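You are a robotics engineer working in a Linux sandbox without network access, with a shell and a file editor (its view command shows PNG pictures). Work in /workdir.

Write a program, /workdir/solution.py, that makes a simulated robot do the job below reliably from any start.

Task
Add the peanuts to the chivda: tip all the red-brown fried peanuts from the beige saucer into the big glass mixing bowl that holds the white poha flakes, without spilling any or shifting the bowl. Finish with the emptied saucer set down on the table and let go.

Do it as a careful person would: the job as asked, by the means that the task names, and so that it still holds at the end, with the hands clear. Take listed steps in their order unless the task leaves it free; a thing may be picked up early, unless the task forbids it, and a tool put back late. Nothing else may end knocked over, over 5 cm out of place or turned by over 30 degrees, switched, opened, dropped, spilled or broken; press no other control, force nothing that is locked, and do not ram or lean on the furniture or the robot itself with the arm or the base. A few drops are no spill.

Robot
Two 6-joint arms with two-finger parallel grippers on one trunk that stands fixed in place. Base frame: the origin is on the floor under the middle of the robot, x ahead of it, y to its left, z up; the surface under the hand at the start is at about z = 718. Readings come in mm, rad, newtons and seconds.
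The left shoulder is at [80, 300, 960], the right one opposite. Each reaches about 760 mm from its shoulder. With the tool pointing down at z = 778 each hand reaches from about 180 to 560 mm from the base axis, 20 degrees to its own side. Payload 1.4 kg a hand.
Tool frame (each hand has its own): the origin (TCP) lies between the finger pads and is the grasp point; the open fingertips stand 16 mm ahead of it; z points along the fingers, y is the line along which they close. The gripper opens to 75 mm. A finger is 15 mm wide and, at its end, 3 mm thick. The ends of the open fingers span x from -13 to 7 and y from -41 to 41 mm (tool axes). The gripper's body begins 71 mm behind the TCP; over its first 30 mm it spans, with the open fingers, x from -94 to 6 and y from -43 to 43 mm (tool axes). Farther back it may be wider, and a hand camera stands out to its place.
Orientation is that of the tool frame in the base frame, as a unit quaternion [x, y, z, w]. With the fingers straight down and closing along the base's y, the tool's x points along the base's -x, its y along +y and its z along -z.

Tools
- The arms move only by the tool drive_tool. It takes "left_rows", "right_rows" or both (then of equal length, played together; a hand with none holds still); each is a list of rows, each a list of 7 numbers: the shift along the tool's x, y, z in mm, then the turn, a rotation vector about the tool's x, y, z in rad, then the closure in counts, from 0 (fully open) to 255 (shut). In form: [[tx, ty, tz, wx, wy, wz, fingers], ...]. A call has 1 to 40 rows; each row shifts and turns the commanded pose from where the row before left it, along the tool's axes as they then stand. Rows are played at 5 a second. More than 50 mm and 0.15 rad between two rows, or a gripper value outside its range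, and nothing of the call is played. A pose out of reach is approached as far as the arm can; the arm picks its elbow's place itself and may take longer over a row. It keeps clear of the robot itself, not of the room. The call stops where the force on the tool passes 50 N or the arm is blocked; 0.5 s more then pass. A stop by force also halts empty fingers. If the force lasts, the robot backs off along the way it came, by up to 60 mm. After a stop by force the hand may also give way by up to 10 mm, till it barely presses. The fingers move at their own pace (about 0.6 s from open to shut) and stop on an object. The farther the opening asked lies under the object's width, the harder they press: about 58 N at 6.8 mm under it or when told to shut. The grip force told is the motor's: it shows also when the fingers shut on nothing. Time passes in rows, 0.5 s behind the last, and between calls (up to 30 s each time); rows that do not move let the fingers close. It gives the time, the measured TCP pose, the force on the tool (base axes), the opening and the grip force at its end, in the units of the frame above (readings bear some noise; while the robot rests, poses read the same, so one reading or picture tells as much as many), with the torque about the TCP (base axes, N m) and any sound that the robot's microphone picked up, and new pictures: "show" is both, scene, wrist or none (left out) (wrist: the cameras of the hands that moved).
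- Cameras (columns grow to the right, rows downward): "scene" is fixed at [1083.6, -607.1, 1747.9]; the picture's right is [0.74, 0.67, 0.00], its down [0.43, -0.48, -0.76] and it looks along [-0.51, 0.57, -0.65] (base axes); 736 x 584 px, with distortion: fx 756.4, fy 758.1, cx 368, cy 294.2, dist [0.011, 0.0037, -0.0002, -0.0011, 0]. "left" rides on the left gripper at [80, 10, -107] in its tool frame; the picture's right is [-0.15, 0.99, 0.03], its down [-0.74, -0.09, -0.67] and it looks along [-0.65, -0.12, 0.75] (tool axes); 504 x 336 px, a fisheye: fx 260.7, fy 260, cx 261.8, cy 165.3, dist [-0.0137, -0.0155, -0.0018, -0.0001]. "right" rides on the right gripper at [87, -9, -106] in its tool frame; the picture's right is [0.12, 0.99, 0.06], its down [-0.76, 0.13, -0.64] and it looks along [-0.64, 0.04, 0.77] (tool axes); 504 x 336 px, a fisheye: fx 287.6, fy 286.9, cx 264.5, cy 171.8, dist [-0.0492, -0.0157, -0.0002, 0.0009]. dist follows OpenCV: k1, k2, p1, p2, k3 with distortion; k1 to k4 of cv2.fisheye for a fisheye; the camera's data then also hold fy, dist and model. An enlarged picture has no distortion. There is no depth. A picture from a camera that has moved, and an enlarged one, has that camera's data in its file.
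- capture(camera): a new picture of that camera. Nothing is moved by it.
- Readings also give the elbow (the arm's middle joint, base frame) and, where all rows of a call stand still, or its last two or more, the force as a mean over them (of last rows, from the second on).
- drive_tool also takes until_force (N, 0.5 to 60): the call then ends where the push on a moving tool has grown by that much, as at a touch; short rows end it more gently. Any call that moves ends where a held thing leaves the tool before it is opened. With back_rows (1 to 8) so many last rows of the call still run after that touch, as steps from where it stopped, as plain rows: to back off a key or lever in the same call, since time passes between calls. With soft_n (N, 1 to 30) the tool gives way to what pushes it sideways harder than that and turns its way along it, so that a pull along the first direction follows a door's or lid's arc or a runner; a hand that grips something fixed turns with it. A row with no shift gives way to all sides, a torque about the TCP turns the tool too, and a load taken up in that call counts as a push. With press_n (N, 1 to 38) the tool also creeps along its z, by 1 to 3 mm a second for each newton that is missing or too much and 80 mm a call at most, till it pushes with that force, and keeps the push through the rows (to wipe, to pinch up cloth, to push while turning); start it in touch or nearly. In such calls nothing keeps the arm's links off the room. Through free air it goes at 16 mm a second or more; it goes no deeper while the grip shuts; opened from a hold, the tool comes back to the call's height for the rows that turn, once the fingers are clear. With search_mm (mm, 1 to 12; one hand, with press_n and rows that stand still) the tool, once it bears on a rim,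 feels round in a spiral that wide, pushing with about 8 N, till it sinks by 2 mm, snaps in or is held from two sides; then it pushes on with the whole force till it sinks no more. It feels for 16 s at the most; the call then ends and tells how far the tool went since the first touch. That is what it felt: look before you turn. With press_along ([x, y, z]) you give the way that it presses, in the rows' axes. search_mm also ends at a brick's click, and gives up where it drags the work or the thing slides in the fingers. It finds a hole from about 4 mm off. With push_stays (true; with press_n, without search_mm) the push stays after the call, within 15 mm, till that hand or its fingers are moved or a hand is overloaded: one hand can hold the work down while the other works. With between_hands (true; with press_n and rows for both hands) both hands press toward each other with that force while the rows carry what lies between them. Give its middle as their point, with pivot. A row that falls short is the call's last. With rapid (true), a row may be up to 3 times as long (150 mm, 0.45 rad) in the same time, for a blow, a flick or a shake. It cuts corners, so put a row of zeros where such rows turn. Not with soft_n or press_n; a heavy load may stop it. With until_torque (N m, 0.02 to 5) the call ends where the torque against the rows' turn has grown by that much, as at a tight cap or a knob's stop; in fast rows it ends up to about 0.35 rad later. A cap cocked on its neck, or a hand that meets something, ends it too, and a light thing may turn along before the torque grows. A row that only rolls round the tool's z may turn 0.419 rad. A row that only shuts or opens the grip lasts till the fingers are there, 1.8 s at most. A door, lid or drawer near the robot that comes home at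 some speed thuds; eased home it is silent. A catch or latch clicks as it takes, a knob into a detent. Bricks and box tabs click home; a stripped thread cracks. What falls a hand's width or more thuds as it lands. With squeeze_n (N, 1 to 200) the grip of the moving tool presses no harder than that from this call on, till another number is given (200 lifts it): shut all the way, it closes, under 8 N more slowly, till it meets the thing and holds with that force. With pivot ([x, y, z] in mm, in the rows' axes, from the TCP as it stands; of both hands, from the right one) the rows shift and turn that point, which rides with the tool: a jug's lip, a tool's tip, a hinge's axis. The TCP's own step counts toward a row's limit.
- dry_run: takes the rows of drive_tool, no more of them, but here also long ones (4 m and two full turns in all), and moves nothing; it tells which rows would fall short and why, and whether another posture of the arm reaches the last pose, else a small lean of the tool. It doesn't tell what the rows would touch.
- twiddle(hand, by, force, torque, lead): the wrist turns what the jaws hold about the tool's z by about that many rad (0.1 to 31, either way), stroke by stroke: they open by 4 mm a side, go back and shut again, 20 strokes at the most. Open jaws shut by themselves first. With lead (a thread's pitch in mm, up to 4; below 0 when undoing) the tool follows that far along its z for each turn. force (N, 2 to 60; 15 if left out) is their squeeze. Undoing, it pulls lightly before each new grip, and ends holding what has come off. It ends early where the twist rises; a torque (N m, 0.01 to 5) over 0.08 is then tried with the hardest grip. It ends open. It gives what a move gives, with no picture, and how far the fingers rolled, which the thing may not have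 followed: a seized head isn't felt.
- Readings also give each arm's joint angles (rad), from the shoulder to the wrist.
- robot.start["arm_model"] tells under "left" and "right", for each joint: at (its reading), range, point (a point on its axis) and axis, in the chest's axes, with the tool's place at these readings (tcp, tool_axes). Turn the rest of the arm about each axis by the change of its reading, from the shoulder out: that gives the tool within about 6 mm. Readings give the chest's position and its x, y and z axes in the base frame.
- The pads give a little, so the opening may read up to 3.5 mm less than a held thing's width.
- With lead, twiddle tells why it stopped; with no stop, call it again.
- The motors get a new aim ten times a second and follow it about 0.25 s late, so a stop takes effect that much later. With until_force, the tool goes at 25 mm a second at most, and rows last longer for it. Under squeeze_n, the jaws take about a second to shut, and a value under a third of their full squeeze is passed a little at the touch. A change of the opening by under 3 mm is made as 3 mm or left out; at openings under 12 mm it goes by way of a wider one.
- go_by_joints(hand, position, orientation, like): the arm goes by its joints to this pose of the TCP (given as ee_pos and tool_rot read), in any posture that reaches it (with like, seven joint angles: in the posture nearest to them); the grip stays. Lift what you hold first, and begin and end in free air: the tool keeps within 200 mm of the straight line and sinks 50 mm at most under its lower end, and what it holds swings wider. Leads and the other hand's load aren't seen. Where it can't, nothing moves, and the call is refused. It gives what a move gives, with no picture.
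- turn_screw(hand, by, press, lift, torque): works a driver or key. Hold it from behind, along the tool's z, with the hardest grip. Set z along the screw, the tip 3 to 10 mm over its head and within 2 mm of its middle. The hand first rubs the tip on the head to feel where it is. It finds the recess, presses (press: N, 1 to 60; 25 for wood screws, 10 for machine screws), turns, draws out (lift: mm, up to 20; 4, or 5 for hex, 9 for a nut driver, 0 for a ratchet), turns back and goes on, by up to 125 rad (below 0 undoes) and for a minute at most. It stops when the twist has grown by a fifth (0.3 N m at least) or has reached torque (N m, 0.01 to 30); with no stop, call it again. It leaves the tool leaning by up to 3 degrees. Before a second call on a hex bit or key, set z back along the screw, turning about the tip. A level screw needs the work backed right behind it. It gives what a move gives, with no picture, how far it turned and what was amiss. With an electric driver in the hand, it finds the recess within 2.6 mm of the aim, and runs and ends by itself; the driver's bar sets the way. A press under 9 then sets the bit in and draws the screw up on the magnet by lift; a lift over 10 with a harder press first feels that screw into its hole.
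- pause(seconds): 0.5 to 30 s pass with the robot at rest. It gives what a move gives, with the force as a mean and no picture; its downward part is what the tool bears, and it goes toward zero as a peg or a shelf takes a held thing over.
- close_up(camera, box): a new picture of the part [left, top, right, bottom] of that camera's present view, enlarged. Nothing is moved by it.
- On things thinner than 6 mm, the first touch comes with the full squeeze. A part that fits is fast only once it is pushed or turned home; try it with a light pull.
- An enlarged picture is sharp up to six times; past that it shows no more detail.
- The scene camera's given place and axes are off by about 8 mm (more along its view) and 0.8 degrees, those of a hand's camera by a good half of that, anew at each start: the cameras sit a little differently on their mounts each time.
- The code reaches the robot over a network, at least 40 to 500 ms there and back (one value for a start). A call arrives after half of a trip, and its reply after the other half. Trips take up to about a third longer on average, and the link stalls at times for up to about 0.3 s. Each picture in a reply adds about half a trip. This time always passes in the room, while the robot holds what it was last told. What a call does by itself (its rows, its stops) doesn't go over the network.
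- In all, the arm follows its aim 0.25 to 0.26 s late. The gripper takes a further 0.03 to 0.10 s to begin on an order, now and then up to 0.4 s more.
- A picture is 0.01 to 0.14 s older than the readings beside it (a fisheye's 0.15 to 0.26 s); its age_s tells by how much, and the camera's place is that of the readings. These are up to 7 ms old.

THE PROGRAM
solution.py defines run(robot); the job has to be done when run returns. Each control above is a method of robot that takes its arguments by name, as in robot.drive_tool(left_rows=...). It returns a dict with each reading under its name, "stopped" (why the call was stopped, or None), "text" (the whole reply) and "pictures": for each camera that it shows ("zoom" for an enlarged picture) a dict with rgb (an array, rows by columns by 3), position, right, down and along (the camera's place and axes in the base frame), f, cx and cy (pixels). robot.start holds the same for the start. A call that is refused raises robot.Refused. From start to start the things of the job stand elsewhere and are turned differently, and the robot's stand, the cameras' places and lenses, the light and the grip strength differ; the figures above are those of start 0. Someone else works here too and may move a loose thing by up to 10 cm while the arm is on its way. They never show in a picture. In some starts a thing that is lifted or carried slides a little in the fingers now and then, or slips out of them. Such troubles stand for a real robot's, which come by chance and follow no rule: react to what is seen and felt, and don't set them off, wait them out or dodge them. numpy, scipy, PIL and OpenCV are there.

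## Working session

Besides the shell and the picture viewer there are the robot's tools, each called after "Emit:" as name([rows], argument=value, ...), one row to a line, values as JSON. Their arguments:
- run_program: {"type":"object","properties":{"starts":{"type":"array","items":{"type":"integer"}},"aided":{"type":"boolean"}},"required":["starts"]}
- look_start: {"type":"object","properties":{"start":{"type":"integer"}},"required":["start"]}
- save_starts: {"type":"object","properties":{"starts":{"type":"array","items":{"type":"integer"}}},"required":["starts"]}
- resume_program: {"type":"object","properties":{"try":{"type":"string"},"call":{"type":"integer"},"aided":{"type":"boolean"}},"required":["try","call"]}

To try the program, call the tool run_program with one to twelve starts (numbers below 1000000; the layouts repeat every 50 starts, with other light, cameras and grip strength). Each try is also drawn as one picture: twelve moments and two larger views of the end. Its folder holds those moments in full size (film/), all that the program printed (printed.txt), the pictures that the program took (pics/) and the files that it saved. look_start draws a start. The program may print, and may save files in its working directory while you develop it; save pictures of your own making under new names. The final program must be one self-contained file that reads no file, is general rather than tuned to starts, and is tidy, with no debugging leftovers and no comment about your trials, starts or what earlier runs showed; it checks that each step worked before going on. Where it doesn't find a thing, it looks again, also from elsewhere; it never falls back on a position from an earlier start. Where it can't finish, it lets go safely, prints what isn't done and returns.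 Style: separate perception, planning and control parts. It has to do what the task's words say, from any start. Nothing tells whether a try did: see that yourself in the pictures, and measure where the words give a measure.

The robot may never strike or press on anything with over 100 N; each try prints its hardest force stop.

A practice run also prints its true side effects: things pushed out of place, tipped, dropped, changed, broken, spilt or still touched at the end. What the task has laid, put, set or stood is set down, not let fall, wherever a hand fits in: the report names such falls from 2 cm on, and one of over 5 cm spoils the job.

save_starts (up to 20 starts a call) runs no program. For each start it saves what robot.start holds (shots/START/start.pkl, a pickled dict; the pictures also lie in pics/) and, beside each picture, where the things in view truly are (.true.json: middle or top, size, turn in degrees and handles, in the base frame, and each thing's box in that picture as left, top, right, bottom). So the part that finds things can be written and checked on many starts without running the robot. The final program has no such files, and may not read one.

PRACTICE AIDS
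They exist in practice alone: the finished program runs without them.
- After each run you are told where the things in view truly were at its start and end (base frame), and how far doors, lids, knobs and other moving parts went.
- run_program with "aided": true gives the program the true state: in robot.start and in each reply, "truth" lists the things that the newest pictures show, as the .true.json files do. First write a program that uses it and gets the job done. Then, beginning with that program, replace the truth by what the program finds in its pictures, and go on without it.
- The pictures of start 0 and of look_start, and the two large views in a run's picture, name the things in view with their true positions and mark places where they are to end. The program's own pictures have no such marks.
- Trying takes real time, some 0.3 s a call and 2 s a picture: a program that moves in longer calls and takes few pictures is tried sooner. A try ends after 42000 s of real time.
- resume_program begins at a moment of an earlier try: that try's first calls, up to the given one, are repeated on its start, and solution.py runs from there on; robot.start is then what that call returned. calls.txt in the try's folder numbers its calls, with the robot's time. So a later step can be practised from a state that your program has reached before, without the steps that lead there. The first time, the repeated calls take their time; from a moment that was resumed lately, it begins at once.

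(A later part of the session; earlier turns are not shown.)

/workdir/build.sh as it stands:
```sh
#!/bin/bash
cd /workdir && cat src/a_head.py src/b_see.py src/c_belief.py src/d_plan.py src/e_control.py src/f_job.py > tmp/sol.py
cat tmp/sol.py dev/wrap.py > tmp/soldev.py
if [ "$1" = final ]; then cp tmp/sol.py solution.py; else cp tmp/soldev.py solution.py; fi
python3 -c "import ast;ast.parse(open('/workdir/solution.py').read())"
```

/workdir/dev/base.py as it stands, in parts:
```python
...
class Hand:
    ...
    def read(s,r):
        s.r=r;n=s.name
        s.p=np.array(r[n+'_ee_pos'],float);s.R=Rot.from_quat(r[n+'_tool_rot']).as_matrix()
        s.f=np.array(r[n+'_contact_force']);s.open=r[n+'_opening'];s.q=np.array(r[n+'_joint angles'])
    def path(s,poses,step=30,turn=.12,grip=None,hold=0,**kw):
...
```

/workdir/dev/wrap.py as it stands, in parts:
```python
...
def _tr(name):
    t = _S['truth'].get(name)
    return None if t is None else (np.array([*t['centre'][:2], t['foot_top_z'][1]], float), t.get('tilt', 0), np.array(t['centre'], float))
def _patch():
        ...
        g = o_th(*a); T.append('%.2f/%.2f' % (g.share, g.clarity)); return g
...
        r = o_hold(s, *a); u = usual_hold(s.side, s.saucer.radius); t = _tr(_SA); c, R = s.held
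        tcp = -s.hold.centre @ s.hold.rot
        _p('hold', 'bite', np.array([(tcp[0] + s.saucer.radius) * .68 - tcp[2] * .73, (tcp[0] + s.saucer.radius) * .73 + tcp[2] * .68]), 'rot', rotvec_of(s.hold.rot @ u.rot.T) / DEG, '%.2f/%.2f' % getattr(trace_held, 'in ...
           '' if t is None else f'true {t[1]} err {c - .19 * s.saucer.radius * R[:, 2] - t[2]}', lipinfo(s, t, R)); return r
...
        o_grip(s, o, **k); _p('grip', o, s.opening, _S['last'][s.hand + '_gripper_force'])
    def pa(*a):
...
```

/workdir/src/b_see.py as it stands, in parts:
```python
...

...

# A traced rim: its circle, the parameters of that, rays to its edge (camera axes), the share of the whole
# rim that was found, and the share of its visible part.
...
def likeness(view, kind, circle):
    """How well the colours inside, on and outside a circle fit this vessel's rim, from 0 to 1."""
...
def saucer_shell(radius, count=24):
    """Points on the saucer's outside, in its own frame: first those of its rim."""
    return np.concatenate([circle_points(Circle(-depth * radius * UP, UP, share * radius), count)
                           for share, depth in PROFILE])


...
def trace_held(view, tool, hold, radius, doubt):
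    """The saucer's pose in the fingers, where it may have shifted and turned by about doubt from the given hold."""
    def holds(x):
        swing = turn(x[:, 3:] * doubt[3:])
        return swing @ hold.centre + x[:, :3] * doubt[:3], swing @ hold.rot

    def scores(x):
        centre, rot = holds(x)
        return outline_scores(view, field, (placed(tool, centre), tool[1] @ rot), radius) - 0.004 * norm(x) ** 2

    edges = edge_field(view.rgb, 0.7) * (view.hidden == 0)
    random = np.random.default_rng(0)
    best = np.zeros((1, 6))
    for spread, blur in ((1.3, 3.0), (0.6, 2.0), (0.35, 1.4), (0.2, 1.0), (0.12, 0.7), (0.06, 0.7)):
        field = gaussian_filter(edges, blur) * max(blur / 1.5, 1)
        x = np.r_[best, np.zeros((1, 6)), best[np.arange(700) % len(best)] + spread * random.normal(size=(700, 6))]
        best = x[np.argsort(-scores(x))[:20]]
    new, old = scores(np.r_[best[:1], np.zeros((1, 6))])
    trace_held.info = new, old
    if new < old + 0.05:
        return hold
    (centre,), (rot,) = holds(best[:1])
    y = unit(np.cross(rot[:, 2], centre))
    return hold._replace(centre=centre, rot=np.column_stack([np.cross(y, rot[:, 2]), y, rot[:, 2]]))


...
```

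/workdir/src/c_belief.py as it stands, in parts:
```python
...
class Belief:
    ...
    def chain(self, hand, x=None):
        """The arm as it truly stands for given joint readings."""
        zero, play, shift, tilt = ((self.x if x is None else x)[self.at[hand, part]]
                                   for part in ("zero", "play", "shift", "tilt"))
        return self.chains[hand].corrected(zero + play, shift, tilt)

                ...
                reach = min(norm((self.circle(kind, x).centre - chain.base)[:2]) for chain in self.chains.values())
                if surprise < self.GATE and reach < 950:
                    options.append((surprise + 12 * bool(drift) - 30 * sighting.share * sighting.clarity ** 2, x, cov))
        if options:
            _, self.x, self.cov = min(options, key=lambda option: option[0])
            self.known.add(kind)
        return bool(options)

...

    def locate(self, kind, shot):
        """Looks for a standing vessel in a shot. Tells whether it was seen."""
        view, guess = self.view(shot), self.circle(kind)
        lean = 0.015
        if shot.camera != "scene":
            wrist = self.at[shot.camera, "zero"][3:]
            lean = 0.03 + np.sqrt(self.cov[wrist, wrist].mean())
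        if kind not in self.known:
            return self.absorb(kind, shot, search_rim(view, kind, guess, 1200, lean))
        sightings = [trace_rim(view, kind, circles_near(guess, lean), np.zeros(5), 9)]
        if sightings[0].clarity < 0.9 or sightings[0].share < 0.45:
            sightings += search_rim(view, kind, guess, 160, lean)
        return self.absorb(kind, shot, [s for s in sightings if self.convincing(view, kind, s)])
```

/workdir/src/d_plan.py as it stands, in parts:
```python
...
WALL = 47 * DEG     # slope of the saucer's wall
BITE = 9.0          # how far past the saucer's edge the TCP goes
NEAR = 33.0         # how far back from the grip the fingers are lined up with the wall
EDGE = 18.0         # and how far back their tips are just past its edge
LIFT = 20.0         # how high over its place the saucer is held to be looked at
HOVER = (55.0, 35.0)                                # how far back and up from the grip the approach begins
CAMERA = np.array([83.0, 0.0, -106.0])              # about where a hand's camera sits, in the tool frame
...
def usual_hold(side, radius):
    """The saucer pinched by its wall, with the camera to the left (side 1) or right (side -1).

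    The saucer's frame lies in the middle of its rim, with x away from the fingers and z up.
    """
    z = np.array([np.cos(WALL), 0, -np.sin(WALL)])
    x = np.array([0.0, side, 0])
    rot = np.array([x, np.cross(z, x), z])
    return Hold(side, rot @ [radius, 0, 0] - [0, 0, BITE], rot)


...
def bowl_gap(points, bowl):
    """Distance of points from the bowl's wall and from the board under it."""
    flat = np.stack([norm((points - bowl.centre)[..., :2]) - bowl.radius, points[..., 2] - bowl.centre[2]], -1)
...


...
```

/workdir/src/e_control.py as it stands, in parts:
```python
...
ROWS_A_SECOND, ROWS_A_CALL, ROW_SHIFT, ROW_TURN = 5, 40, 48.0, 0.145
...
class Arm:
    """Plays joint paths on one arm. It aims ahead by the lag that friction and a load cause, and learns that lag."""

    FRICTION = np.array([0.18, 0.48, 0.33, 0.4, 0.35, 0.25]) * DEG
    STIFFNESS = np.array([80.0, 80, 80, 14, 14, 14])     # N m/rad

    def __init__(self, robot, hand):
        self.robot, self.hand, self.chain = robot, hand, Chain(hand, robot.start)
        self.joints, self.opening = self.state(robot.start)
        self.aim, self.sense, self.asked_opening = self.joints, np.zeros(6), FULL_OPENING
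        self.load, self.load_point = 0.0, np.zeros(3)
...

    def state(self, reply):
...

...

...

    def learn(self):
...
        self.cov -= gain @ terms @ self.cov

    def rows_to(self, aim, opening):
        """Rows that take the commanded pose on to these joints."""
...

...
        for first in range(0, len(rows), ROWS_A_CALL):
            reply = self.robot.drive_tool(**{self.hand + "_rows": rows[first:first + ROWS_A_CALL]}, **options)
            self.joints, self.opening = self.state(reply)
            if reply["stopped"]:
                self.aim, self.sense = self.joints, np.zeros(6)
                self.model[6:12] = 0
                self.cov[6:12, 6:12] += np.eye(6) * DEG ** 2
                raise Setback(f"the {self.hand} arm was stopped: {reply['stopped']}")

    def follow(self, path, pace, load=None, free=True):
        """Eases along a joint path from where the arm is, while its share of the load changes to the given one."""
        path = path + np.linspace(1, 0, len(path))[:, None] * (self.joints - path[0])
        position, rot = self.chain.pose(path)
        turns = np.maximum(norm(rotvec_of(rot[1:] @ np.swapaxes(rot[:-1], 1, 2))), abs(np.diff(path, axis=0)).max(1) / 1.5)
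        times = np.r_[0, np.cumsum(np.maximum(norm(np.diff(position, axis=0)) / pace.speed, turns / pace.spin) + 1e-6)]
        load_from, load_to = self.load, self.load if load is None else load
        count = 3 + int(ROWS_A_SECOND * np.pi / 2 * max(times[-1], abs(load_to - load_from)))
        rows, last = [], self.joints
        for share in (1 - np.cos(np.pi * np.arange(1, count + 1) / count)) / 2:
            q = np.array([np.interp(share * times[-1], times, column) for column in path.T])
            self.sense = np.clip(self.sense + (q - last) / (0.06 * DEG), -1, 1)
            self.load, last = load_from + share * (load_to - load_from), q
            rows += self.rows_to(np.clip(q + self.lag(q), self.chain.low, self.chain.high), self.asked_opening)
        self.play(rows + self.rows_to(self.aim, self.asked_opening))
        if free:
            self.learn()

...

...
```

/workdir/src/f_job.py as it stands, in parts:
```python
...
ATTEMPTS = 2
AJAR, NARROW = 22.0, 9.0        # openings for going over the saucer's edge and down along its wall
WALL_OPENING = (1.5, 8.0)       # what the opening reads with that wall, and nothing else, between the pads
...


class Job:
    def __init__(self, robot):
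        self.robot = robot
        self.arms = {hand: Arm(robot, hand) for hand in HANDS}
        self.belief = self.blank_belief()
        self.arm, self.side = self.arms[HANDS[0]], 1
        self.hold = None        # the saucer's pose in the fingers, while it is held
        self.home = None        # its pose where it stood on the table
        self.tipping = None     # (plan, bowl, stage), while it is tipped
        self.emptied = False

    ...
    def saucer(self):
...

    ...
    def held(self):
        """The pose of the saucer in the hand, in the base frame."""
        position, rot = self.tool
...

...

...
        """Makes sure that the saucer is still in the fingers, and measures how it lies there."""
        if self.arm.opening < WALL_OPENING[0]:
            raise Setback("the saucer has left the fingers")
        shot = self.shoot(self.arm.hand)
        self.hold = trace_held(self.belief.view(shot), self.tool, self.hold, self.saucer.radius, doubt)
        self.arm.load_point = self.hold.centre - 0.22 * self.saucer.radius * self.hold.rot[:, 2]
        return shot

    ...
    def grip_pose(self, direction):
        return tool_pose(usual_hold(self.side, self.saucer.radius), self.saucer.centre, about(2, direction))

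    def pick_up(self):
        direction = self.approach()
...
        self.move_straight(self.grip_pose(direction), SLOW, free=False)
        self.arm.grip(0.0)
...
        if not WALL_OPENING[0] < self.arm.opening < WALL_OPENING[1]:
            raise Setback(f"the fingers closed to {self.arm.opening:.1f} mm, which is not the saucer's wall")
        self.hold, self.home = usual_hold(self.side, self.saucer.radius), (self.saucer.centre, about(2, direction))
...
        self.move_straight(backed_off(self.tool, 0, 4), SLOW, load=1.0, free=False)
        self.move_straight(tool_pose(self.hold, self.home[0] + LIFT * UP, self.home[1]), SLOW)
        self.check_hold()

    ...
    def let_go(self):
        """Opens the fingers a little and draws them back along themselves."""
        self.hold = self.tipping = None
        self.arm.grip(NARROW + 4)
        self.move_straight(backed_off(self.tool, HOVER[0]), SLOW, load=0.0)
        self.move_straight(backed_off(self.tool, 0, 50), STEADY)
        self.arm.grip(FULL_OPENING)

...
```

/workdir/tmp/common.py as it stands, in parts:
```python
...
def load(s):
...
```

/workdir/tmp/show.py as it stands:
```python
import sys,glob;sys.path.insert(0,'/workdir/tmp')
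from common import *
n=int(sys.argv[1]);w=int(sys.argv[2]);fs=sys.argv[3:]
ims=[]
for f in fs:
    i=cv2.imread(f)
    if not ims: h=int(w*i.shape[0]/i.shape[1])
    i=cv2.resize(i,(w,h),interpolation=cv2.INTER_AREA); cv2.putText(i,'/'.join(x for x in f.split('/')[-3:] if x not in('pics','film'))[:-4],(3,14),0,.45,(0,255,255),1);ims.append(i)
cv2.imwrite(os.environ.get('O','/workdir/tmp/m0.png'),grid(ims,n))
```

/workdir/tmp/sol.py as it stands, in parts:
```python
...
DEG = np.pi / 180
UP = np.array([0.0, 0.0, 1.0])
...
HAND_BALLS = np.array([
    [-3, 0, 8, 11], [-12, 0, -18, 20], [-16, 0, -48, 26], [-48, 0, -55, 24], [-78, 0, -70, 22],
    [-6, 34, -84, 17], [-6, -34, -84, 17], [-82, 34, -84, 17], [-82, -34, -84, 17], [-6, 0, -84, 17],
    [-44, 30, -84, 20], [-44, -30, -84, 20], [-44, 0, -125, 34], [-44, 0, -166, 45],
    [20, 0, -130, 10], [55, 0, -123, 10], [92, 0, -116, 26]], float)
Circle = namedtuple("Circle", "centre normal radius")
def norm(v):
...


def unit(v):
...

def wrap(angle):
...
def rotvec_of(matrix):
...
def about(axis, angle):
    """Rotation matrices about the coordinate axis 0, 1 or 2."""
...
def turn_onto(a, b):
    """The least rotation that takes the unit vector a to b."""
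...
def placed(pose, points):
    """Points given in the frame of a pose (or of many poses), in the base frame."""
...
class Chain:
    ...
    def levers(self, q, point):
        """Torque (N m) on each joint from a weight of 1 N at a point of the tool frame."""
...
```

```bash
cd /workdir && python3 - <<'E'
def sub(f,*pairs):
    s=open(f).read()
    for a,b in pairs:
        assert a in s,(f,a)
        s=s.replace(a,b)
    open(f,'w').write(s)
sub('src/b_see.py',('''PROFILE = ((1, 0), (0.84, 0.19), (0.66, 0.38))    # the saucer's outside: radius and depth, in radii of its rim
''',''),('''# A traced rim:''','''# The saucer's outside from top to foot: radius and depth, in radii of its rim.
PROFILE = ((0.965, 0), (0.995, 0.035), (0.83, 0.21), (0.64, 0.38))

# A traced rim:'''))
sub('src/c_belief.py',('if s.share > 0.3 and s.clarity > 0.65\n                                        and likeness(view, kind, s.circle) > 0.15])','if self.convincing(view, kind, s)])'),
('''    def locate(self''','''    @staticmethod
    def convincing(view, kind, sighting):
        if sighting.share < 0.3:
            return sighting.share > 0.16 and sighting.clarity > 0.85
        return sighting.clarity > 0.65 and likeness(view, kind, sighting.circle) > 0.15

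    def locate(self'''))
sub('src/e_control.py',('''        # The lag model: each joint's friction, each joint's offset, and the weight of a full load.
        self.model = np.r_[self.FRICTION, np.zeros(6), 2.3]
        self.cov = np.diag(np.r_[0.4 * self.FRICTION, [0.5 * DEG] * 6, 0.7] ** 2)
''','''        # What is learnt: each joint's lag beyond the usual friction, and the weight (N) of a full load.
        self.model = np.r_[np.zeros(6), 2.4]
        self.cov = np.diag(np.r_[[0.3 * DEG] * 6, 0.6] ** 2)
'''),('''    def lag_terms(self, q, sense, load):
        sag = load * self.chain.levers(q, self.load_point) / self.STIFFNESS
        return np.column_stack([np.diag(sense), np.eye(6), -sag])

    def learn(self):
        terms = self.lag_terms(self.joints, self.sense, self.load)
        self.cov += np.diag(np.r_[0.05 * self.FRICTION, [0.08 * DEG] * 6, 0.15 * self.load] ** 2)
        gain = self.cov @ terms.T @ np.linalg.inv(terms @ self.cov @ terms.T + np.eye(6) * (0.08 * DEG) ** 2)
        self.model += gain @ (self.aim - self.joints - terms @ self.model)
''','''    def lag_terms(self, q):
        sag = self.load * self.chain.levers(q, self.load_point) / self.STIFFNESS
        return np.column_stack([np.eye(6), -sag])

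    def lag(self, q):
        return self.sense * self.FRICTION + self.lag_terms(q) @ self.model

    def learn(self):
        terms = self.lag_terms(self.joints)
        self.cov += np.diag(np.r_[[0.1 * DEG] * 6, 0.12 * self.load] ** 2)
        gain = self.cov @ terms.T @ np.linalg.inv(terms @ self.cov @ terms.T + np.eye(6) * (0.2 * DEG) ** 2)
        self.model += gain @ (self.aim - self.joints - self.lag(self.joints))
'''),('''            aim = q + self.lag_terms(q, self.sense, self.load) @ self.model
            rows += self.rows_to(np.clip(aim, self.chain.low''','''            rows += self.rows_to(np.clip(q + self.lag(q), self.chain.low'''),
('[0.2, 0.6, 0.5, 0.45, 0.37, 0.27]','[0.18, 0.48, 0.33, 0.4, 0.35, 0.25]'),
('def play(self, rows):','def play(self, rows, **options):'),('rows[first:first + ROWS_A_CALL]})','rows[first:first + ROWS_A_CALL]}, **options)'),
('''    def grip(self, opening):
        self.play(2 * self.rows_to(self.aim, opening))''','''    def grip(self, opening, **options):
        self.play(2 * self.rows_to(self.aim, opening), **options)'''))
sub('src/d_plan.py',('BITE = 4.0','BITE = 9.0'),('NEAR = 28.0','NEAR = 33.0'),('EDGE = 12.0','EDGE = 18.0'),('(50.0, 35.0)','(55.0, 35.0)'))
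sub('src/f_job.py',('22.0, 14.0 ','22.0, 9.0  '),('def check_hold(self):','def check_hold(self, doubt=SLIDE_DOUBT):'),
('self.saucer.radius) or self.hold','self.saucer.radius, doubt)'),
('''about(2, direction))
        self.check_hold()''','''about(2, direction))
        self.check_hold(GRIP_DOUBT)'''),
('''

class Job:''','''GRIP_DOUBT = np.array([3, 2.5, 5, 2.5 * DEG, 4 * DEG, 5 * DEG])
SLIDE_DOUBT = np.array([2, 0.7, 4, 2 * DEG, 8 * DEG, 3 * DEG])


class Job:'''),('NARROW + 3','NARROW + 4'),('self.arm.grip(NARROW)','self.arm.grip(NARROW, squeeze_n=6)'),('self.arm.grip(0.0)','self.arm.grip(0.0)\n        self.arm.grip(0.0, squeeze_n=200)'))
sub('dev/wrap.py',('def check_hold(s):\n        T.clear(); r = o_hold(s)','def check_hold(s, *a):\n        r = o_hold(s, *a)'),
('''np.array([tcp[0] + s.saucer.radius, tcp[2]]), 'rot', rotvec_of(s.hold.rot @ u.rot.T) / DEG, len(T), max(T),''','''np.array([(tcp[0] + s.saucer.radius) * .68 - tcp[2] * .73, (tcp[0] + s.saucer.radius) * .73 + tcp[2] * .68]), 'rot', rotvec_of(s.hold.rot @ u.rot.T) / DEG, '%.2f/%.2f' % getattr(trace_held, 'info', (0, 0)), 'op', s.arm.opening,'''),
("'hold', 'tcp in saucer',","'hold', 'bite',"),
('''t[2]}'); return r''','''t[2]}', lipinfo(s, t, R)); return r
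    def lipinfo(s, t, R):
        b = _tr(_BO)
        if t is None or b is None or not s.tipping: return ''
        r = s.saucer.radius; n = R[:, 2]; c = t[2] + .19 * r * n; d = unit(n * [1, 1, 0]); down = unit(-UP + n * n[2])
        bowl = Circle(b[0] - 3 * UP, UP, s.bowl.radius); lip = c + r * down - bowl.centre
        balls = placed(s.tool, HAND_BALLS[:, :3]) + c - s.held[0]
        return 'lip %s gap %.0f hand %.0f' % (np.array([lip @ d, lip @ np.cross(UP, d), lip[2]]).round(), bowl_gap(placed((c, R), saucer_shell(r, 48)), bowl).min(), (bowl_gap(balls, bowl) - HAND_BALLS[:, 3]).min())'''),
('def grip(s, o):\n        o_grip(s, o)','def grip(s, o, **k):\n        o_grip(s, o, **k)'))
E
cat > tmp/sub.py <<'E'
def sub(f,*pairs):
    f='/workdir/'+f;s=open(f).read()
    for a,b in pairs:
        assert a in s,(f,a)
        s=s.replace(a,b)
    open(f,'w').write(s)
E
./build.sh; sed -i 's/sol.trace_held=lambda \*a:None/sol.trace_held=lambda *a:a[2]/' tmp/fake.py; OMP_NUM_THREADS=1 python3 tmp/fake.py 0
```

```text
Done: the peanuts are in the bowl and the empty saucer stands on the table.
0 time 118
```

Emit:
run_program(starts=[0,23,2,15], aided=true)

```text
start 0: the program ran to its end; ended at 126 s after 57 calls; force stops 0; side effects: none; picture: runs/018_start0/film.png
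truly, at the start (base frame, mm): saucer of fried peanuts middle [370.0, 54.0, 731.0], turned 52.0 degrees; glass mixing bowl middle [672.0, 216.0, 781.0], turned 95.0 degrees; teaspoon middle [600.0, -271.0, 724.0], turned 2.0 degrees; spoon middle [587.0, -186.0, 726.0], turned -14.0 degrees; saucer of chana dal middle [549.0, 499.0, 728.0], turned -84.0 degrees; napkin middle [667.0, -407.0, 720.0], its own corners [[560.0, -324.0, 718.0], [561.0, -330.0, 720.0], [567.0, -327.0, 721.0], [570.0, -324.0, 722.0]], 26% lying open; round wooden board middle [677.0, 216.0, 730.0], turned -83.0 degrees; steel snack bowl middle [449.0, 614.0, 738.0], turned -131.0 degrees; openwork place mat middle [697.0, 221.0, 719.0], turned -83.0 degrees; flowered plate middle [664.0, -47.0, 729.0], turned -55.0 degrees; artificial fir tree middle [773.0, 380.0, 796.0], turned -83.0 degrees; salt cup middle [781.0, -255.0, 729.0], turned -53.0 degrees; steel snack bowl middle [625.0, 630.0, 738.0], turned -50.0 degrees; turmeric cup middle [806.0, -333.0, 729.0], turned -102.0 degrees
truly, at the end (base frame, mm): saucer of fried peanuts middle [369.0, 64.0, 731.0], turned 57.0 degrees; glass mixing bowl middle [672.0, 216.0, 781.0], turned 95.0 degrees; steel snack bowl middle [449.0, 614.0, 738.0], turned -131.0 degrees; saucer of chana dal middle [549.0, 499.0, 728.0], turned -84.0 degrees
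                                                                                                                                                                                                                                                                                                                                                                                                                                                                                                                                                                                                                                                                                                                                                                                                                                                                                                                                                                                                                                                                                                                                                                                                                                                                                                                                                                                                                                                                                                                                                                                                                                                                                                                                                                                                                                                                                                                                                                                                                                                                                                                                                                                                                                                                                                                                                                                                                                                                                                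                                                                                          end 126.4

start 23: the program ran to its end; ended at 133 s after 58 calls; force stops 0; side effects: none; picture: runs/018_start23/film.png
truly, at the start (base frame, mm): saucer of fried peanuts middle [332.0, -46.0, 840.0], turned 147.0 degrees; glass mixing bowl middle [688.0, 68.0, 897.0], turned 97.0 degrees; saucer of chana dal middle [583.0, 417.0, 837.0], turned -55.0 degrees; teaspoon middle [554.0, -448.0, 833.0], turned -1.0 degrees; spoon middle [605.0, -386.0, 834.0], turned 2.0 degrees; flowered plate middle [631.0, -187.0, 838.0], turned -64.0 degrees; steel snack bowl middle [505.0, 544.0, 848.0], turned -79.0 degrees; napkin middle [575.0, -579.0, 827.0], its own corners [[473.0, -470.0, 826.0], [472.0, -477.0, 827.0], [480.0, -475.0, 828.0], [484.0, -472.0, 830.0]], 26% lying open; salt cup middle [735.0, -333.0, 837.0], turned -90.0 degrees; round wooden board middle [687.0, 97.0, 839.0], turned -92.0 degrees; steel snack bowl middle [696.0, 522.0, 848.0], turned -94.0 degrees; openwork place mat middle [710.0, 99.0, 826.0], turned -92.0 degrees; chilli cup middle [793.0, -273.0, 837.0], turned -109.0 degrees; artificial fir tree middle [818.0, 259.0, 917.0], turned -92.0 degrees; artificial spider plant middle [796.0, -125.0, 927.0], turned -92.0 degrees
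truly, at the end (base frame, mm): saucer of fried peanuts middle [330.0, -43.0, 840.0], turned 156.0 degrees; glass mixing bowl middle [688.0, 68.0, 897.0], turned 97.0 degrees; teaspoon middle [554.0, -448.0, 833.0], turned -1.0 degrees; saucer of chana dal middle [583.0, 417.0, 837.0], turned -55.0 degrees; spoon middle [605.0, -386.0, 834.0], turned 2.0 degrees; flowered plate middle [631.0, -187.0, 838.0], turned -64.0 degrees; napkin middle [575.0, -579.0, 827.0], its own corners [[473.0, -470.0, 826.0], [472.0, -477.0, 827.0], [480.0, -475.0, 828.0], [484.0, -472.0, 830.0]], 26% lying open
                                                                                                                                                                                                                                                                                                                                                                                                                                                                                                                                                                                                                                                                                                                                                                                                                                                                                                                                                                                                                                                                                                                                                                                                                                                                                                                                                                                                                                                                                                                                                                                                                                                                                                                                                                                                                                                                   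                                                                                                                                                                                                                                                                                                                                                                                                                                                                                                                                                                                                                                                                                                                       end 132.9

start 2: the program ran to its end; ended at 140 s after 62 calls; force stops 0; side effects: spilled 20 ml or g; spilled 20 ml, and the words allow no drop; something was spilt; picture: runs/018_start2/film.png
truly, at the start (base frame, mm): saucer of fried peanuts middle [357.0, -258.0, 785.0], turned -173.0 degrees; glass mixing bowl middle [724.0, 80.0, 837.0], turned 111.0 degrees; spoon middle [553.0, -328.0, 780.0], turned -27.0 degrees; saucer of chana dal middle [612.0, 375.0, 782.0], turned -55.0 degrees; teaspoon middle [576.0, -427.0, 779.0], turned 7.0 degrees; flowered plate middle [639.0, -190.0, 783.0], turned -66.0 degrees; steel snack bowl middle [581.0, 526.0, 792.0], turned -146.0 degrees; napkin middle [574.0, -552.0, 773.0], its own corners [[482.0, -448.0, 772.0], [482.0, -454.0, 773.0], [489.0, -452.0, 774.0], [492.0, -450.0, 776.0]], 26% lying open; salt cup middle [706.0, -424.0, 783.0], turned -54.0 degrees; steel snack bowl middle [713.0, 478.0, 792.0], turned -51.0 degrees; kitchen scale tare button middle [552.0, 644.0, 790.0], slid to -0.0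 (shut 0.0, open 2.0); round wooden board middle [701.0, 71.0, 784.0], turned -94.0 degrees; chilli cup middle [799.0, -333.0, 783.0], turned -76.0 degrees; openwork place mat middle [722.0, 73.0, 772.0], turned -94.0 degrees; artificial spider plant middle [794.0, -138.0, 868.0], turned -94.0 degrees; artificial fir tree middle [828.0, 218.0, 856.0], turned -94.0 degrees
truly, at the end (base frame, mm): saucer of fried peanuts middle [357.0, -250.0, 785.0], turned -168.0 degrees; glass mixing bowl middle [724.0, 80.0, 837.0], turned 111.0 degrees; saucer of chana dal middle [612.0, 375.0, 782.0], turned -55.0 degrees
truly, parts that move: kitchen scale tare button slides from 0 (shut) to 2 (open) mm: -0 at the start, -0 to -0 on the way, -0 at the end
                                                                                                                                                                                                                                                                                                                                                                                                                                                                                                                                                                                                                                                                                                                                                                                                                                                                                                                                                                                                                                                                                                                                                                                                                                                                                                                                                                                                                                                                                                                                                                                                                                                                                                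                                                                                                                                                                                                                                                                                                                                                                                                                                                                                                                                                                                                                                                                                                                                                                                                                                                                                          end 139.9

start 15: the program ran to its end; ended at 136 s after 64 calls; force stops 0; side effects: none; picture: runs/018_start15/film.png
truly, at the start (base frame, mm): saucer of fried peanuts middle [338.0, -68.0, 783.0], turned -7.0 degrees; glass mixing bowl middle [726.0, 164.0, 835.0], turned -142.0 degrees; saucer of chana dal middle [560.0, 437.0, 780.0], turned -85.0 degrees; spoon middle [606.0, -281.0, 778.0], turned 22.0 degrees; teaspoon middle [667.0, -337.0, 776.0], turned 1.0 degrees; napkin middle [669.0, -474.0, 771.0], its own corners [[563.0, -384.0, 770.0], [563.0, -390.0, 771.0], [570.0, -388.0, 772.0], [573.0, -385.0, 773.0]], 26% lying open; round wooden board middle [703.0, 162.0, 782.0], turned -85.0 degrees; steel snack bowl middle [530.0, 611.0, 790.0], turned -135.0 degrees; flowered plate middle [680.0, -106.0, 781.0], turned -57.0 degrees; steel snack bowl middle [647.0, 558.0, 790.0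], turned -95.0 degrees; openwork place mat middle [723.0, 166.0, 770.0], turned -85.0 degrees; artificial fir tree middle [807.0, 325.0, 852.0], turned -85.0 degrees; chilli cup middle [789.0, -209.0, 780.0], turned -102.0 degrees; salt cup middle [802.0, -321.0, 780.0], turned -130.0 degrees; kitchen scale tare button middle [496.0, 723.0, 788.0], slid to -0.0 (shut 0.0, open 2.0)
truly, at the end (base frame, mm): saucer of fried peanuts middle [335.0, -62.0, 783.0], turned -11.0 degrees; glass mixing bowl middle [726.0, 164.0, 835.0], turned -142.0 degrees; saucer of chana dal middle [560.0, 437.0, 780.0], turned -85.0 degrees
truly, parts that move: kitchen scale tare button slides from 0 (shut) to 2 (open) mm: -0 at the start, -0 to -0 on the way, -0 at the end
                                                                                                                                                                                                                                                                                                                                                                                                                                                                                                                                                                                                                                                                                                                                                                                                                                                                                                                                                                                                                                                                                                                                                                                                                                                                                                                                                                                                                                                                                                                                                                                                                                                                                     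                                                                                                                                                                                                                                                                                                                                                                                                                                                                                                                                                                                                                                                                                                                                                                                                                                                                                                     end 136.4
```

```bash
cd /workdir && cat > tmp/br.sh <<'E'
#!/bin/bash
# brief view: grip phase and holds
for r in "$@"; do echo "--- $r"; awk '/grip 9|grip 10|grip 8/,0' /workdir/runs/$r/printed.txt | awk 'NR<=4 || /hold|Setb|area|Trace|Error/' | sed -E 's/ dq .* W/ W/; s/  +/ /g; s/\[ /[/g' | cut -c1-170; done
E
chmod +x tmp/br.sh; tmp/br.sh 018_start2 018_start0; tmp/br.sh 018_start23 018_start15 | awk '/---/{n=0} {n++} n<8||n==14||n==17||n==20'; P=runs/018_start2/pics; python3 tmp/show.py 4 400 $(ls $P/*right.png | sed -n '7,30p' | awk 'NR<4||NR==5||NR>6') $(ls $P/*left.png | sed -n '7,30p'| awk 'NR<4||NR==5||NR>6') runs/018_start2/film/11*
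```

```text
--- 018_start2
[20 39.0] grip 9.0 8.5 0.0
[21 41.0] move l err [2.9 -1.3 6. ] W 2.40 f [-1.7, 5.0, 2.4] op 8.5
[22 42.9] grip 0.0 5.6 7.6
[23 43.9] grip 0.0 4.9 58.2
[24 43.9] hold bite [7.9 2.4] rot [0.8 3.4 -4.6] 0.50/0.28 op 4.9 tilt 5.8 true 6 err [1.2 -4.6 -4.5] 
[27 49.2] hold bite [3.8 2.2] rot [1. 3.7 -3.8] 0.49/0.36 op 4.9 tilt 0.4 true 1 err [3.1 -8.1 -2.7] 
[30 59.8] hold bite [-6.1 1.9] rot [0.5 6. -3.8] 0.52/0.21 op 4.1 tilt 1.8 true 2 err [9.5 -1.2 1.3] lip [102. -16. 65.] gap 36 hand 53
[32 63.1] hold bite [-5.2 2. ] rot [-0.3 6.6 -2.9] 0.50/0.40 op 4.1 tilt 20.3 true 20 err [8. -2.6 2.8] lip [10. 0. 38.] gap 33 hand 56
[34 66.2] hold bite [-5.3 2. ] rot [-0.3 6.6 -2.9] 0.55/0.52 op 4.1 tilt 39.8 true 39 err [6.6 -1.3 3.4] lip [-7. -1. 23.] gap 31 hand 65
[36 68.1] hold bite [-5.9 1.8] rot [-1. 6. -2.9] 0.54/0.48 op 4.1 tilt 40.7 true 40 err [7.2 2.7 1.5] lip [-7. 0. 22.] gap 31 hand 66
[38 72.4] hold bite [-6.8 1.9] rot [0.1 6.8 -2.5] 0.54/0.48 op 4.1 tilt 58.9 true 59 err [6.8 -1.7 3.2] lip [-12. -1. 16.] gap 38 hand 73
[40 76.7] hold bite [-7.4 1.9] rot [0.2 5.4 -3.1] 0.59/0.52 op 4.1 tilt 75.5 true 75 err [5.7 -1.1 4.6] lip [-13. 0. 7.] gap 37 hand 66
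[42 81.4] hold bite [-9.7 2. ] rot [1.1 5.7 -3.9] 0.65/0.60 op 4.1 tilt 89.3 true 90 err [8.4 -3.1 4.2] lip [-7. -1. 4.] gap 38 hand 58
[44 85.7] hold bite [-9.7 2. ] rot [1.1 5.7 -3.9] 0.67/0.66 op 4.1 tilt 105.3 true 106 err [9.6 -2.5 3. ] lip [-6. -4. 17.] gap 46 hand 49
[47 91.7] hold bite [-10.4 2. ] rot [1.5 6.2 -2.9] 0.67/0.62 op 4.1 tilt 120.4 true 121 err [9.1 -6.2 3.7] lip [-5. -4. 13.] gap 42 hand 43
[50 103.6] hold bite [-9.8 2.3] rot [1. 7.8 -3.9] 0.61/0.43 op 4.1 tilt 1.9 true 4 err [11. -0.3 -1.8] 
[50 103.6] peanut area 0.0
[53 113.8] hold bite [-6.3 1.9] rot [-0.1 9.1 -2.9] 0.65/0.59 op 4.1 tilt 1.0 true 1 err [2.3 -7.1 -3. ] 
--- 018_start0
[16 30.8] grip 9.0 8.8 0.1
[17 33.0] move l err [7.7 -2.5 7.4] W 2.40 f [-0.5, 1.6, 5.4] op 8.8
[18 34.8] grip 0.0 3.8 7.5
[19 35.9] grip 0.0 3.5 57.9
[20 35.9] hold bite [-2.5 1.7] rot [0.4 6.1 -4.6] 0.58/0.29 op 3.5 tilt 7.1 true 8 err [3.1 -0.5 -6.5] 
[23 41.6] hold bite [-2.4 2. ] rot [-0.4 6.6 -5.4] 0.62/0.55 op 3.5 tilt 0.7 true 1 err [4.6 0.1 -4.6] 
[25 48.9] hold bite [-10.2 2. ] rot [-1. 6.6 -4.6] 0.54/0.20 op 3.1 tilt 1.1 true 1 err [5. 9.1 -2.7] lip [45. 12. 57.] gap 32 hand 48
[27 52.1] hold bite [-15.3 2.1] rot [-0. 7.2 -3.3] 0.57/0.42 op 3.1 tilt 19.9 true 19 err [8.2 2.8 -3.5] lip [11. -6. 36.] gap 30 hand 68
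[29 55.2] hold bite [-19. 2.] rot [-0.2 10.8 -4.2] 0.60/0.25 op 3.1 tilt 37.0 true 36 err [9.2 7.2 -3.7] lip [-2. -6. 29.] gap 34 hand 91
[32 57.6] hold bite [-20.8 1.7] rot [0.2 11.5 -3.1] 0.62/0.56 op 3.1 tilt 40.2 true 39 err [10.1 7.4 -3.5] lip [-4. -10. 24.] gap 31 hand 90
[34 62.6] hold bite [-20.8 1.7] rot [0.2 11.5 -3.1] 0.64/0.59 op 3.1 tilt 59.8 true 59 err [12.2 6.2 -1.6] lip [-8. -11. 16.] gap 34 hand 98
[36 67.0] hold bite [-20.8 1.7] rot [0.2 11.5 -3.1] 0.61/0.58 op 3.1 tilt 75.0 true 74 err [14.1 3.4 0.6] lip [-5. -11. 10.] gap 33 hand 100
[38 71.7] hold bite [-20.5 1.7] rot [0.7 11.5 -3.8] 0.65/0.58 op 3.1 tilt 89.4 true 88 err [15.3 0.9 3.6] lip [-2. -10. 10.] gap 35 hand 94
[40 76.1] hold bite [-20.5 1.7] rot [0.7 11.5 -3.8] 0.61/0.59 op 3.1 tilt 105.0 true 104 err [16.2 -2.6 4.8] lip [-1. -13. 8.] gap 32 hand 85
[43 82.9] hold bite [-20.5 1.7] rot [0.7 11.5 -3.8] 0.60/0.58 op 3.1 tilt 119.0 true 118 err [16.1 -4.7 4.6] lip [5. -10. 3.] gap 28 hand 92
[46 95.3] hold bite [-20.5 1.7] rot [0.7 11.5 -3.8] 0.57/0.52 op 3.1 tilt 0.2 true 2 err [12. 4. -5.3] 
[46 95.3] peanut area 0.0
[48 102.4] hold bite [-21.9 1.9] rot [-0.3 12. -2.6] 0.72/0.39 op 2.8 tilt 1.6 true 3 err [3.6 -6.7 -8.2] 
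--- 018_start23
[18 35.4] grip 9.0 7.6 0.2
[19 37.7] move l err [5.8 -3.3 8. ] W 2.40 f [-2.3, 3.7, 4.7] op 7.6
[20 39.4] grip 0.0 5.6 7.7
[21 40.5] grip 0.0 5.0 56.8
[22 40.5] hold bite [2.3 1.7] rot [1. 5.5 -3.8] 0.53/0.29 op 5.0 tilt 6.2 true 6 err [3.3 -1.8 -3.9] 
[25 46.0] hold bite [3.1 2.2] rot [0.3 6. -3.9] 0.54/0.47 op 5.0 tilt 0.6 true 1 err [3.8 0.3 -0.9] 
[39 77.0] hold bite [-4.2 1.6] rot [-0.8 9. -5.7] 0.60/0.57 op 4.0 tilt 89.7 true 90 err [7.8 1.5 3.4] lip [-10. -2. 6.] gap 41 hand 73
[47 99.9] hold bite [-4.8 0.8] rot [-0.9 13.2 -5.8] 0.55/0.45 op 3.6 tilt 0.5 true 1 err [10.5 5. -2.2] 
--- 018_start15
[22 38.9] grip 9.0 10.6 0.1
[23 41.0] move l err [4.8 -3.5 7.2] W 2.40 f [-2.5, 1.9, 4.4] op 8.4
[24 42.8] grip 0.0 5.0 7.6
[25 43.8] grip 0.0 4.6 56.8
[26 43.8] hold bite [2.6 0.8] rot [0.9 6.1 -4.7] 0.45/0.25 op 4.6 tilt 6.8 true 6 err [-10.2 -6.2 -10.9] 
[29 49.2] hold bite [5.1 0.7] rot [0.5 5.7 -4. ] 0.44/0.36 op 4.6 tilt 1.1 true 1 err [-9.1 -4.8 -5.7] 
[45 80.7] hold bite [-4.5 -0.8] rot [-0.5 8.8 -5.9] 0.49/0.48 op 3.4 tilt 89.7 true 90 err [-0. -4.3 -0.7] lip [-12. -3. 3.] gap 35 hand 88
[53 103.3] hold bite [-7.8 -2.1] rot [-1.6 15.8 -6. ] 0.52/0.26 op 3.1 tilt 5.2 true 6 err [3.6 3.1 -7.8] 
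```

View /workdir/tmp/m0.png

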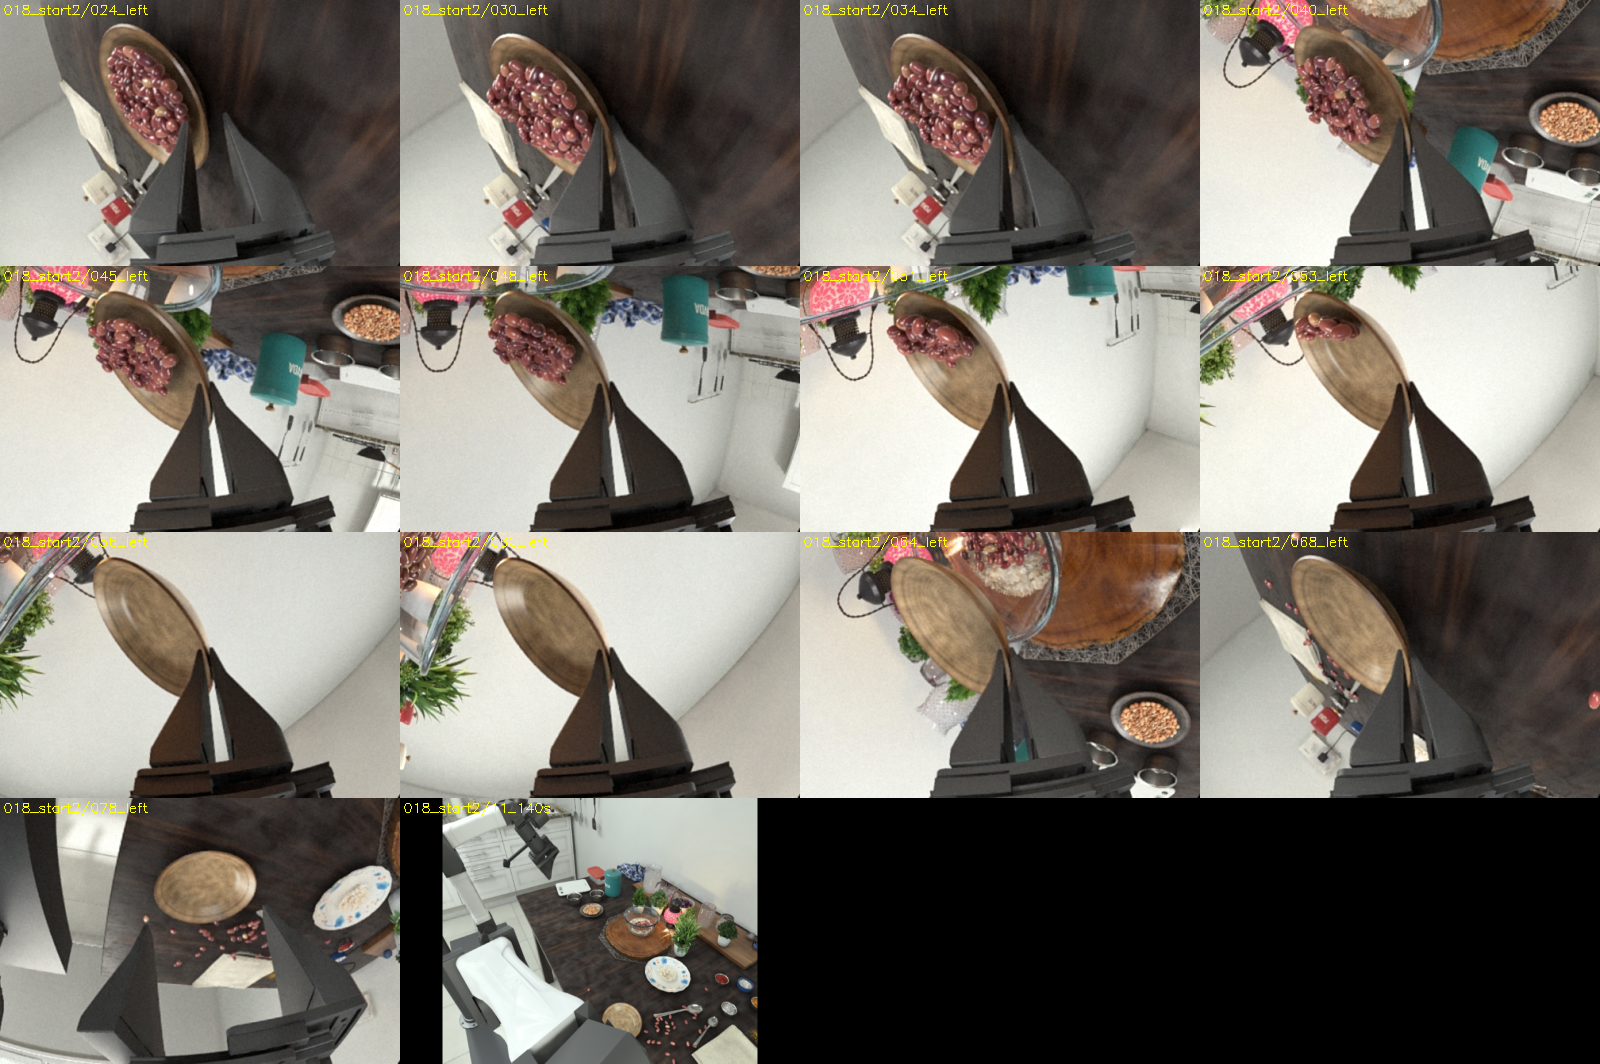

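```bash
cd /workdir && python3 - <<'E'
import sys;sys.path.insert(0,'tmp')
from sub import sub
sub('src/d_plan.py',('BITE = 9.0','BITE = 5.0'),('NEAR = 33.0','NEAR = 33.0'),('EDGE = 18.0','EDGE = 17.0'),('- [0, 0, BITE], rot)','- [PAD, 0, BITE], rot)'),('NEAR =','PAD = 6.0           # how far the middle of the pads lies beside the TCP, away from the camera\nNEAR ='))
sub('src/f_job.py',('squeeze_n=200','squeeze_n=SQUEEZE'),('GRIP_DOUBT =','SQUEEZE = 20.0\nGRIP_DOUBT ='))
sub('src/b_see.py',('''    y = unit(np.cross(rot[:, 2], centre))
    return hold._replace(centre=centre, rot=np.column_stack([np.cross(y, rot[:, 2]), y, rot[:, 2]]))''','''    return hold._replace(centre=centre, rot=turn_onto(hold.rot[:, 2], rot[:, 2]) @ hold.rot)'''))
sub('dev/wrap.py',("tcp = -s.hold.centre @ s.hold.rot","tcp = ([-PAD, 0, 0] - s.hold.centre) @ s.hold.rot; tcp[0] = -norm(tcp[:2])"),("'rot', rotvec_of","'cx %.1f' % s.hold.centre[0], 'rot', rotvec_of"))
E
./build.sh
cat > tmp/sm.py <<'E'
# one-line summaries of runs
import sys,re,glob
for d in sys.argv[1:]:
  for f in sorted(glob.glob(f'/workdir/runs/{d}*/printed.txt')):
    t=open(f).read();L=t.split('\n');num=lambda s:[float(x) for x in s.split()]
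    H=[l for l in L if '] hold ' in l]
    print('*',f.split('/')[-2],*re.findall(r'== approach (\w+ -?1)',t),t.split()[-1],'s',[l[:110] for l in L if re.search('Setback|Error|Not done',l)] or '','' if 'Done' in t else 'NOT DONE','area',[x[:5] for x in re.findall(r'peanut area (\S+)',t)])
    if not H: continue
    k=L.index(H[0]);m=[l for l in L[:k] if ' move ' in l][-1]
    print('   in',re.search(r'err (\[.*?\])',m)[1],'rot',re.search(r'rot (\[.*?\])',H[0])[1],re.search(r'tilt \S+',H[0])[0],'| bite',*['%.0f'%num(re.search(r'bite \[(.*?)\]',l)[1])[0] for l in H],'| cx',*['%.0f'%float(re.search(r'cx (\S+)',l)[1]) for l in H if 'cx' in l],'| op',*dict.fromkeys(re.search(r'op (\S+)',l)[1] for l in H))
    P=[(num(m[1]),float(m[2]),float(m[3]),float(re.search(r'tilt (\S+)',l)[1])) for l in H for m in [re.search(r'lip \[(.*?)\] gap (\S+) hand (\S+)',l)] if m]
    if P: print('   lip',*['(%.0f %.0f %.0f)'%tuple(p[0]) for p in P if p[3]>50][::2],'gap',min(p[1] for p in P),'hand',min(p[2] for p in P),'bowl',''.join(c[0].upper() if o=='True' else c[0] for c,o in re.findall(r'sees bowl (\w+) (\w+)',t)))
E
```

```text
(no output)
```

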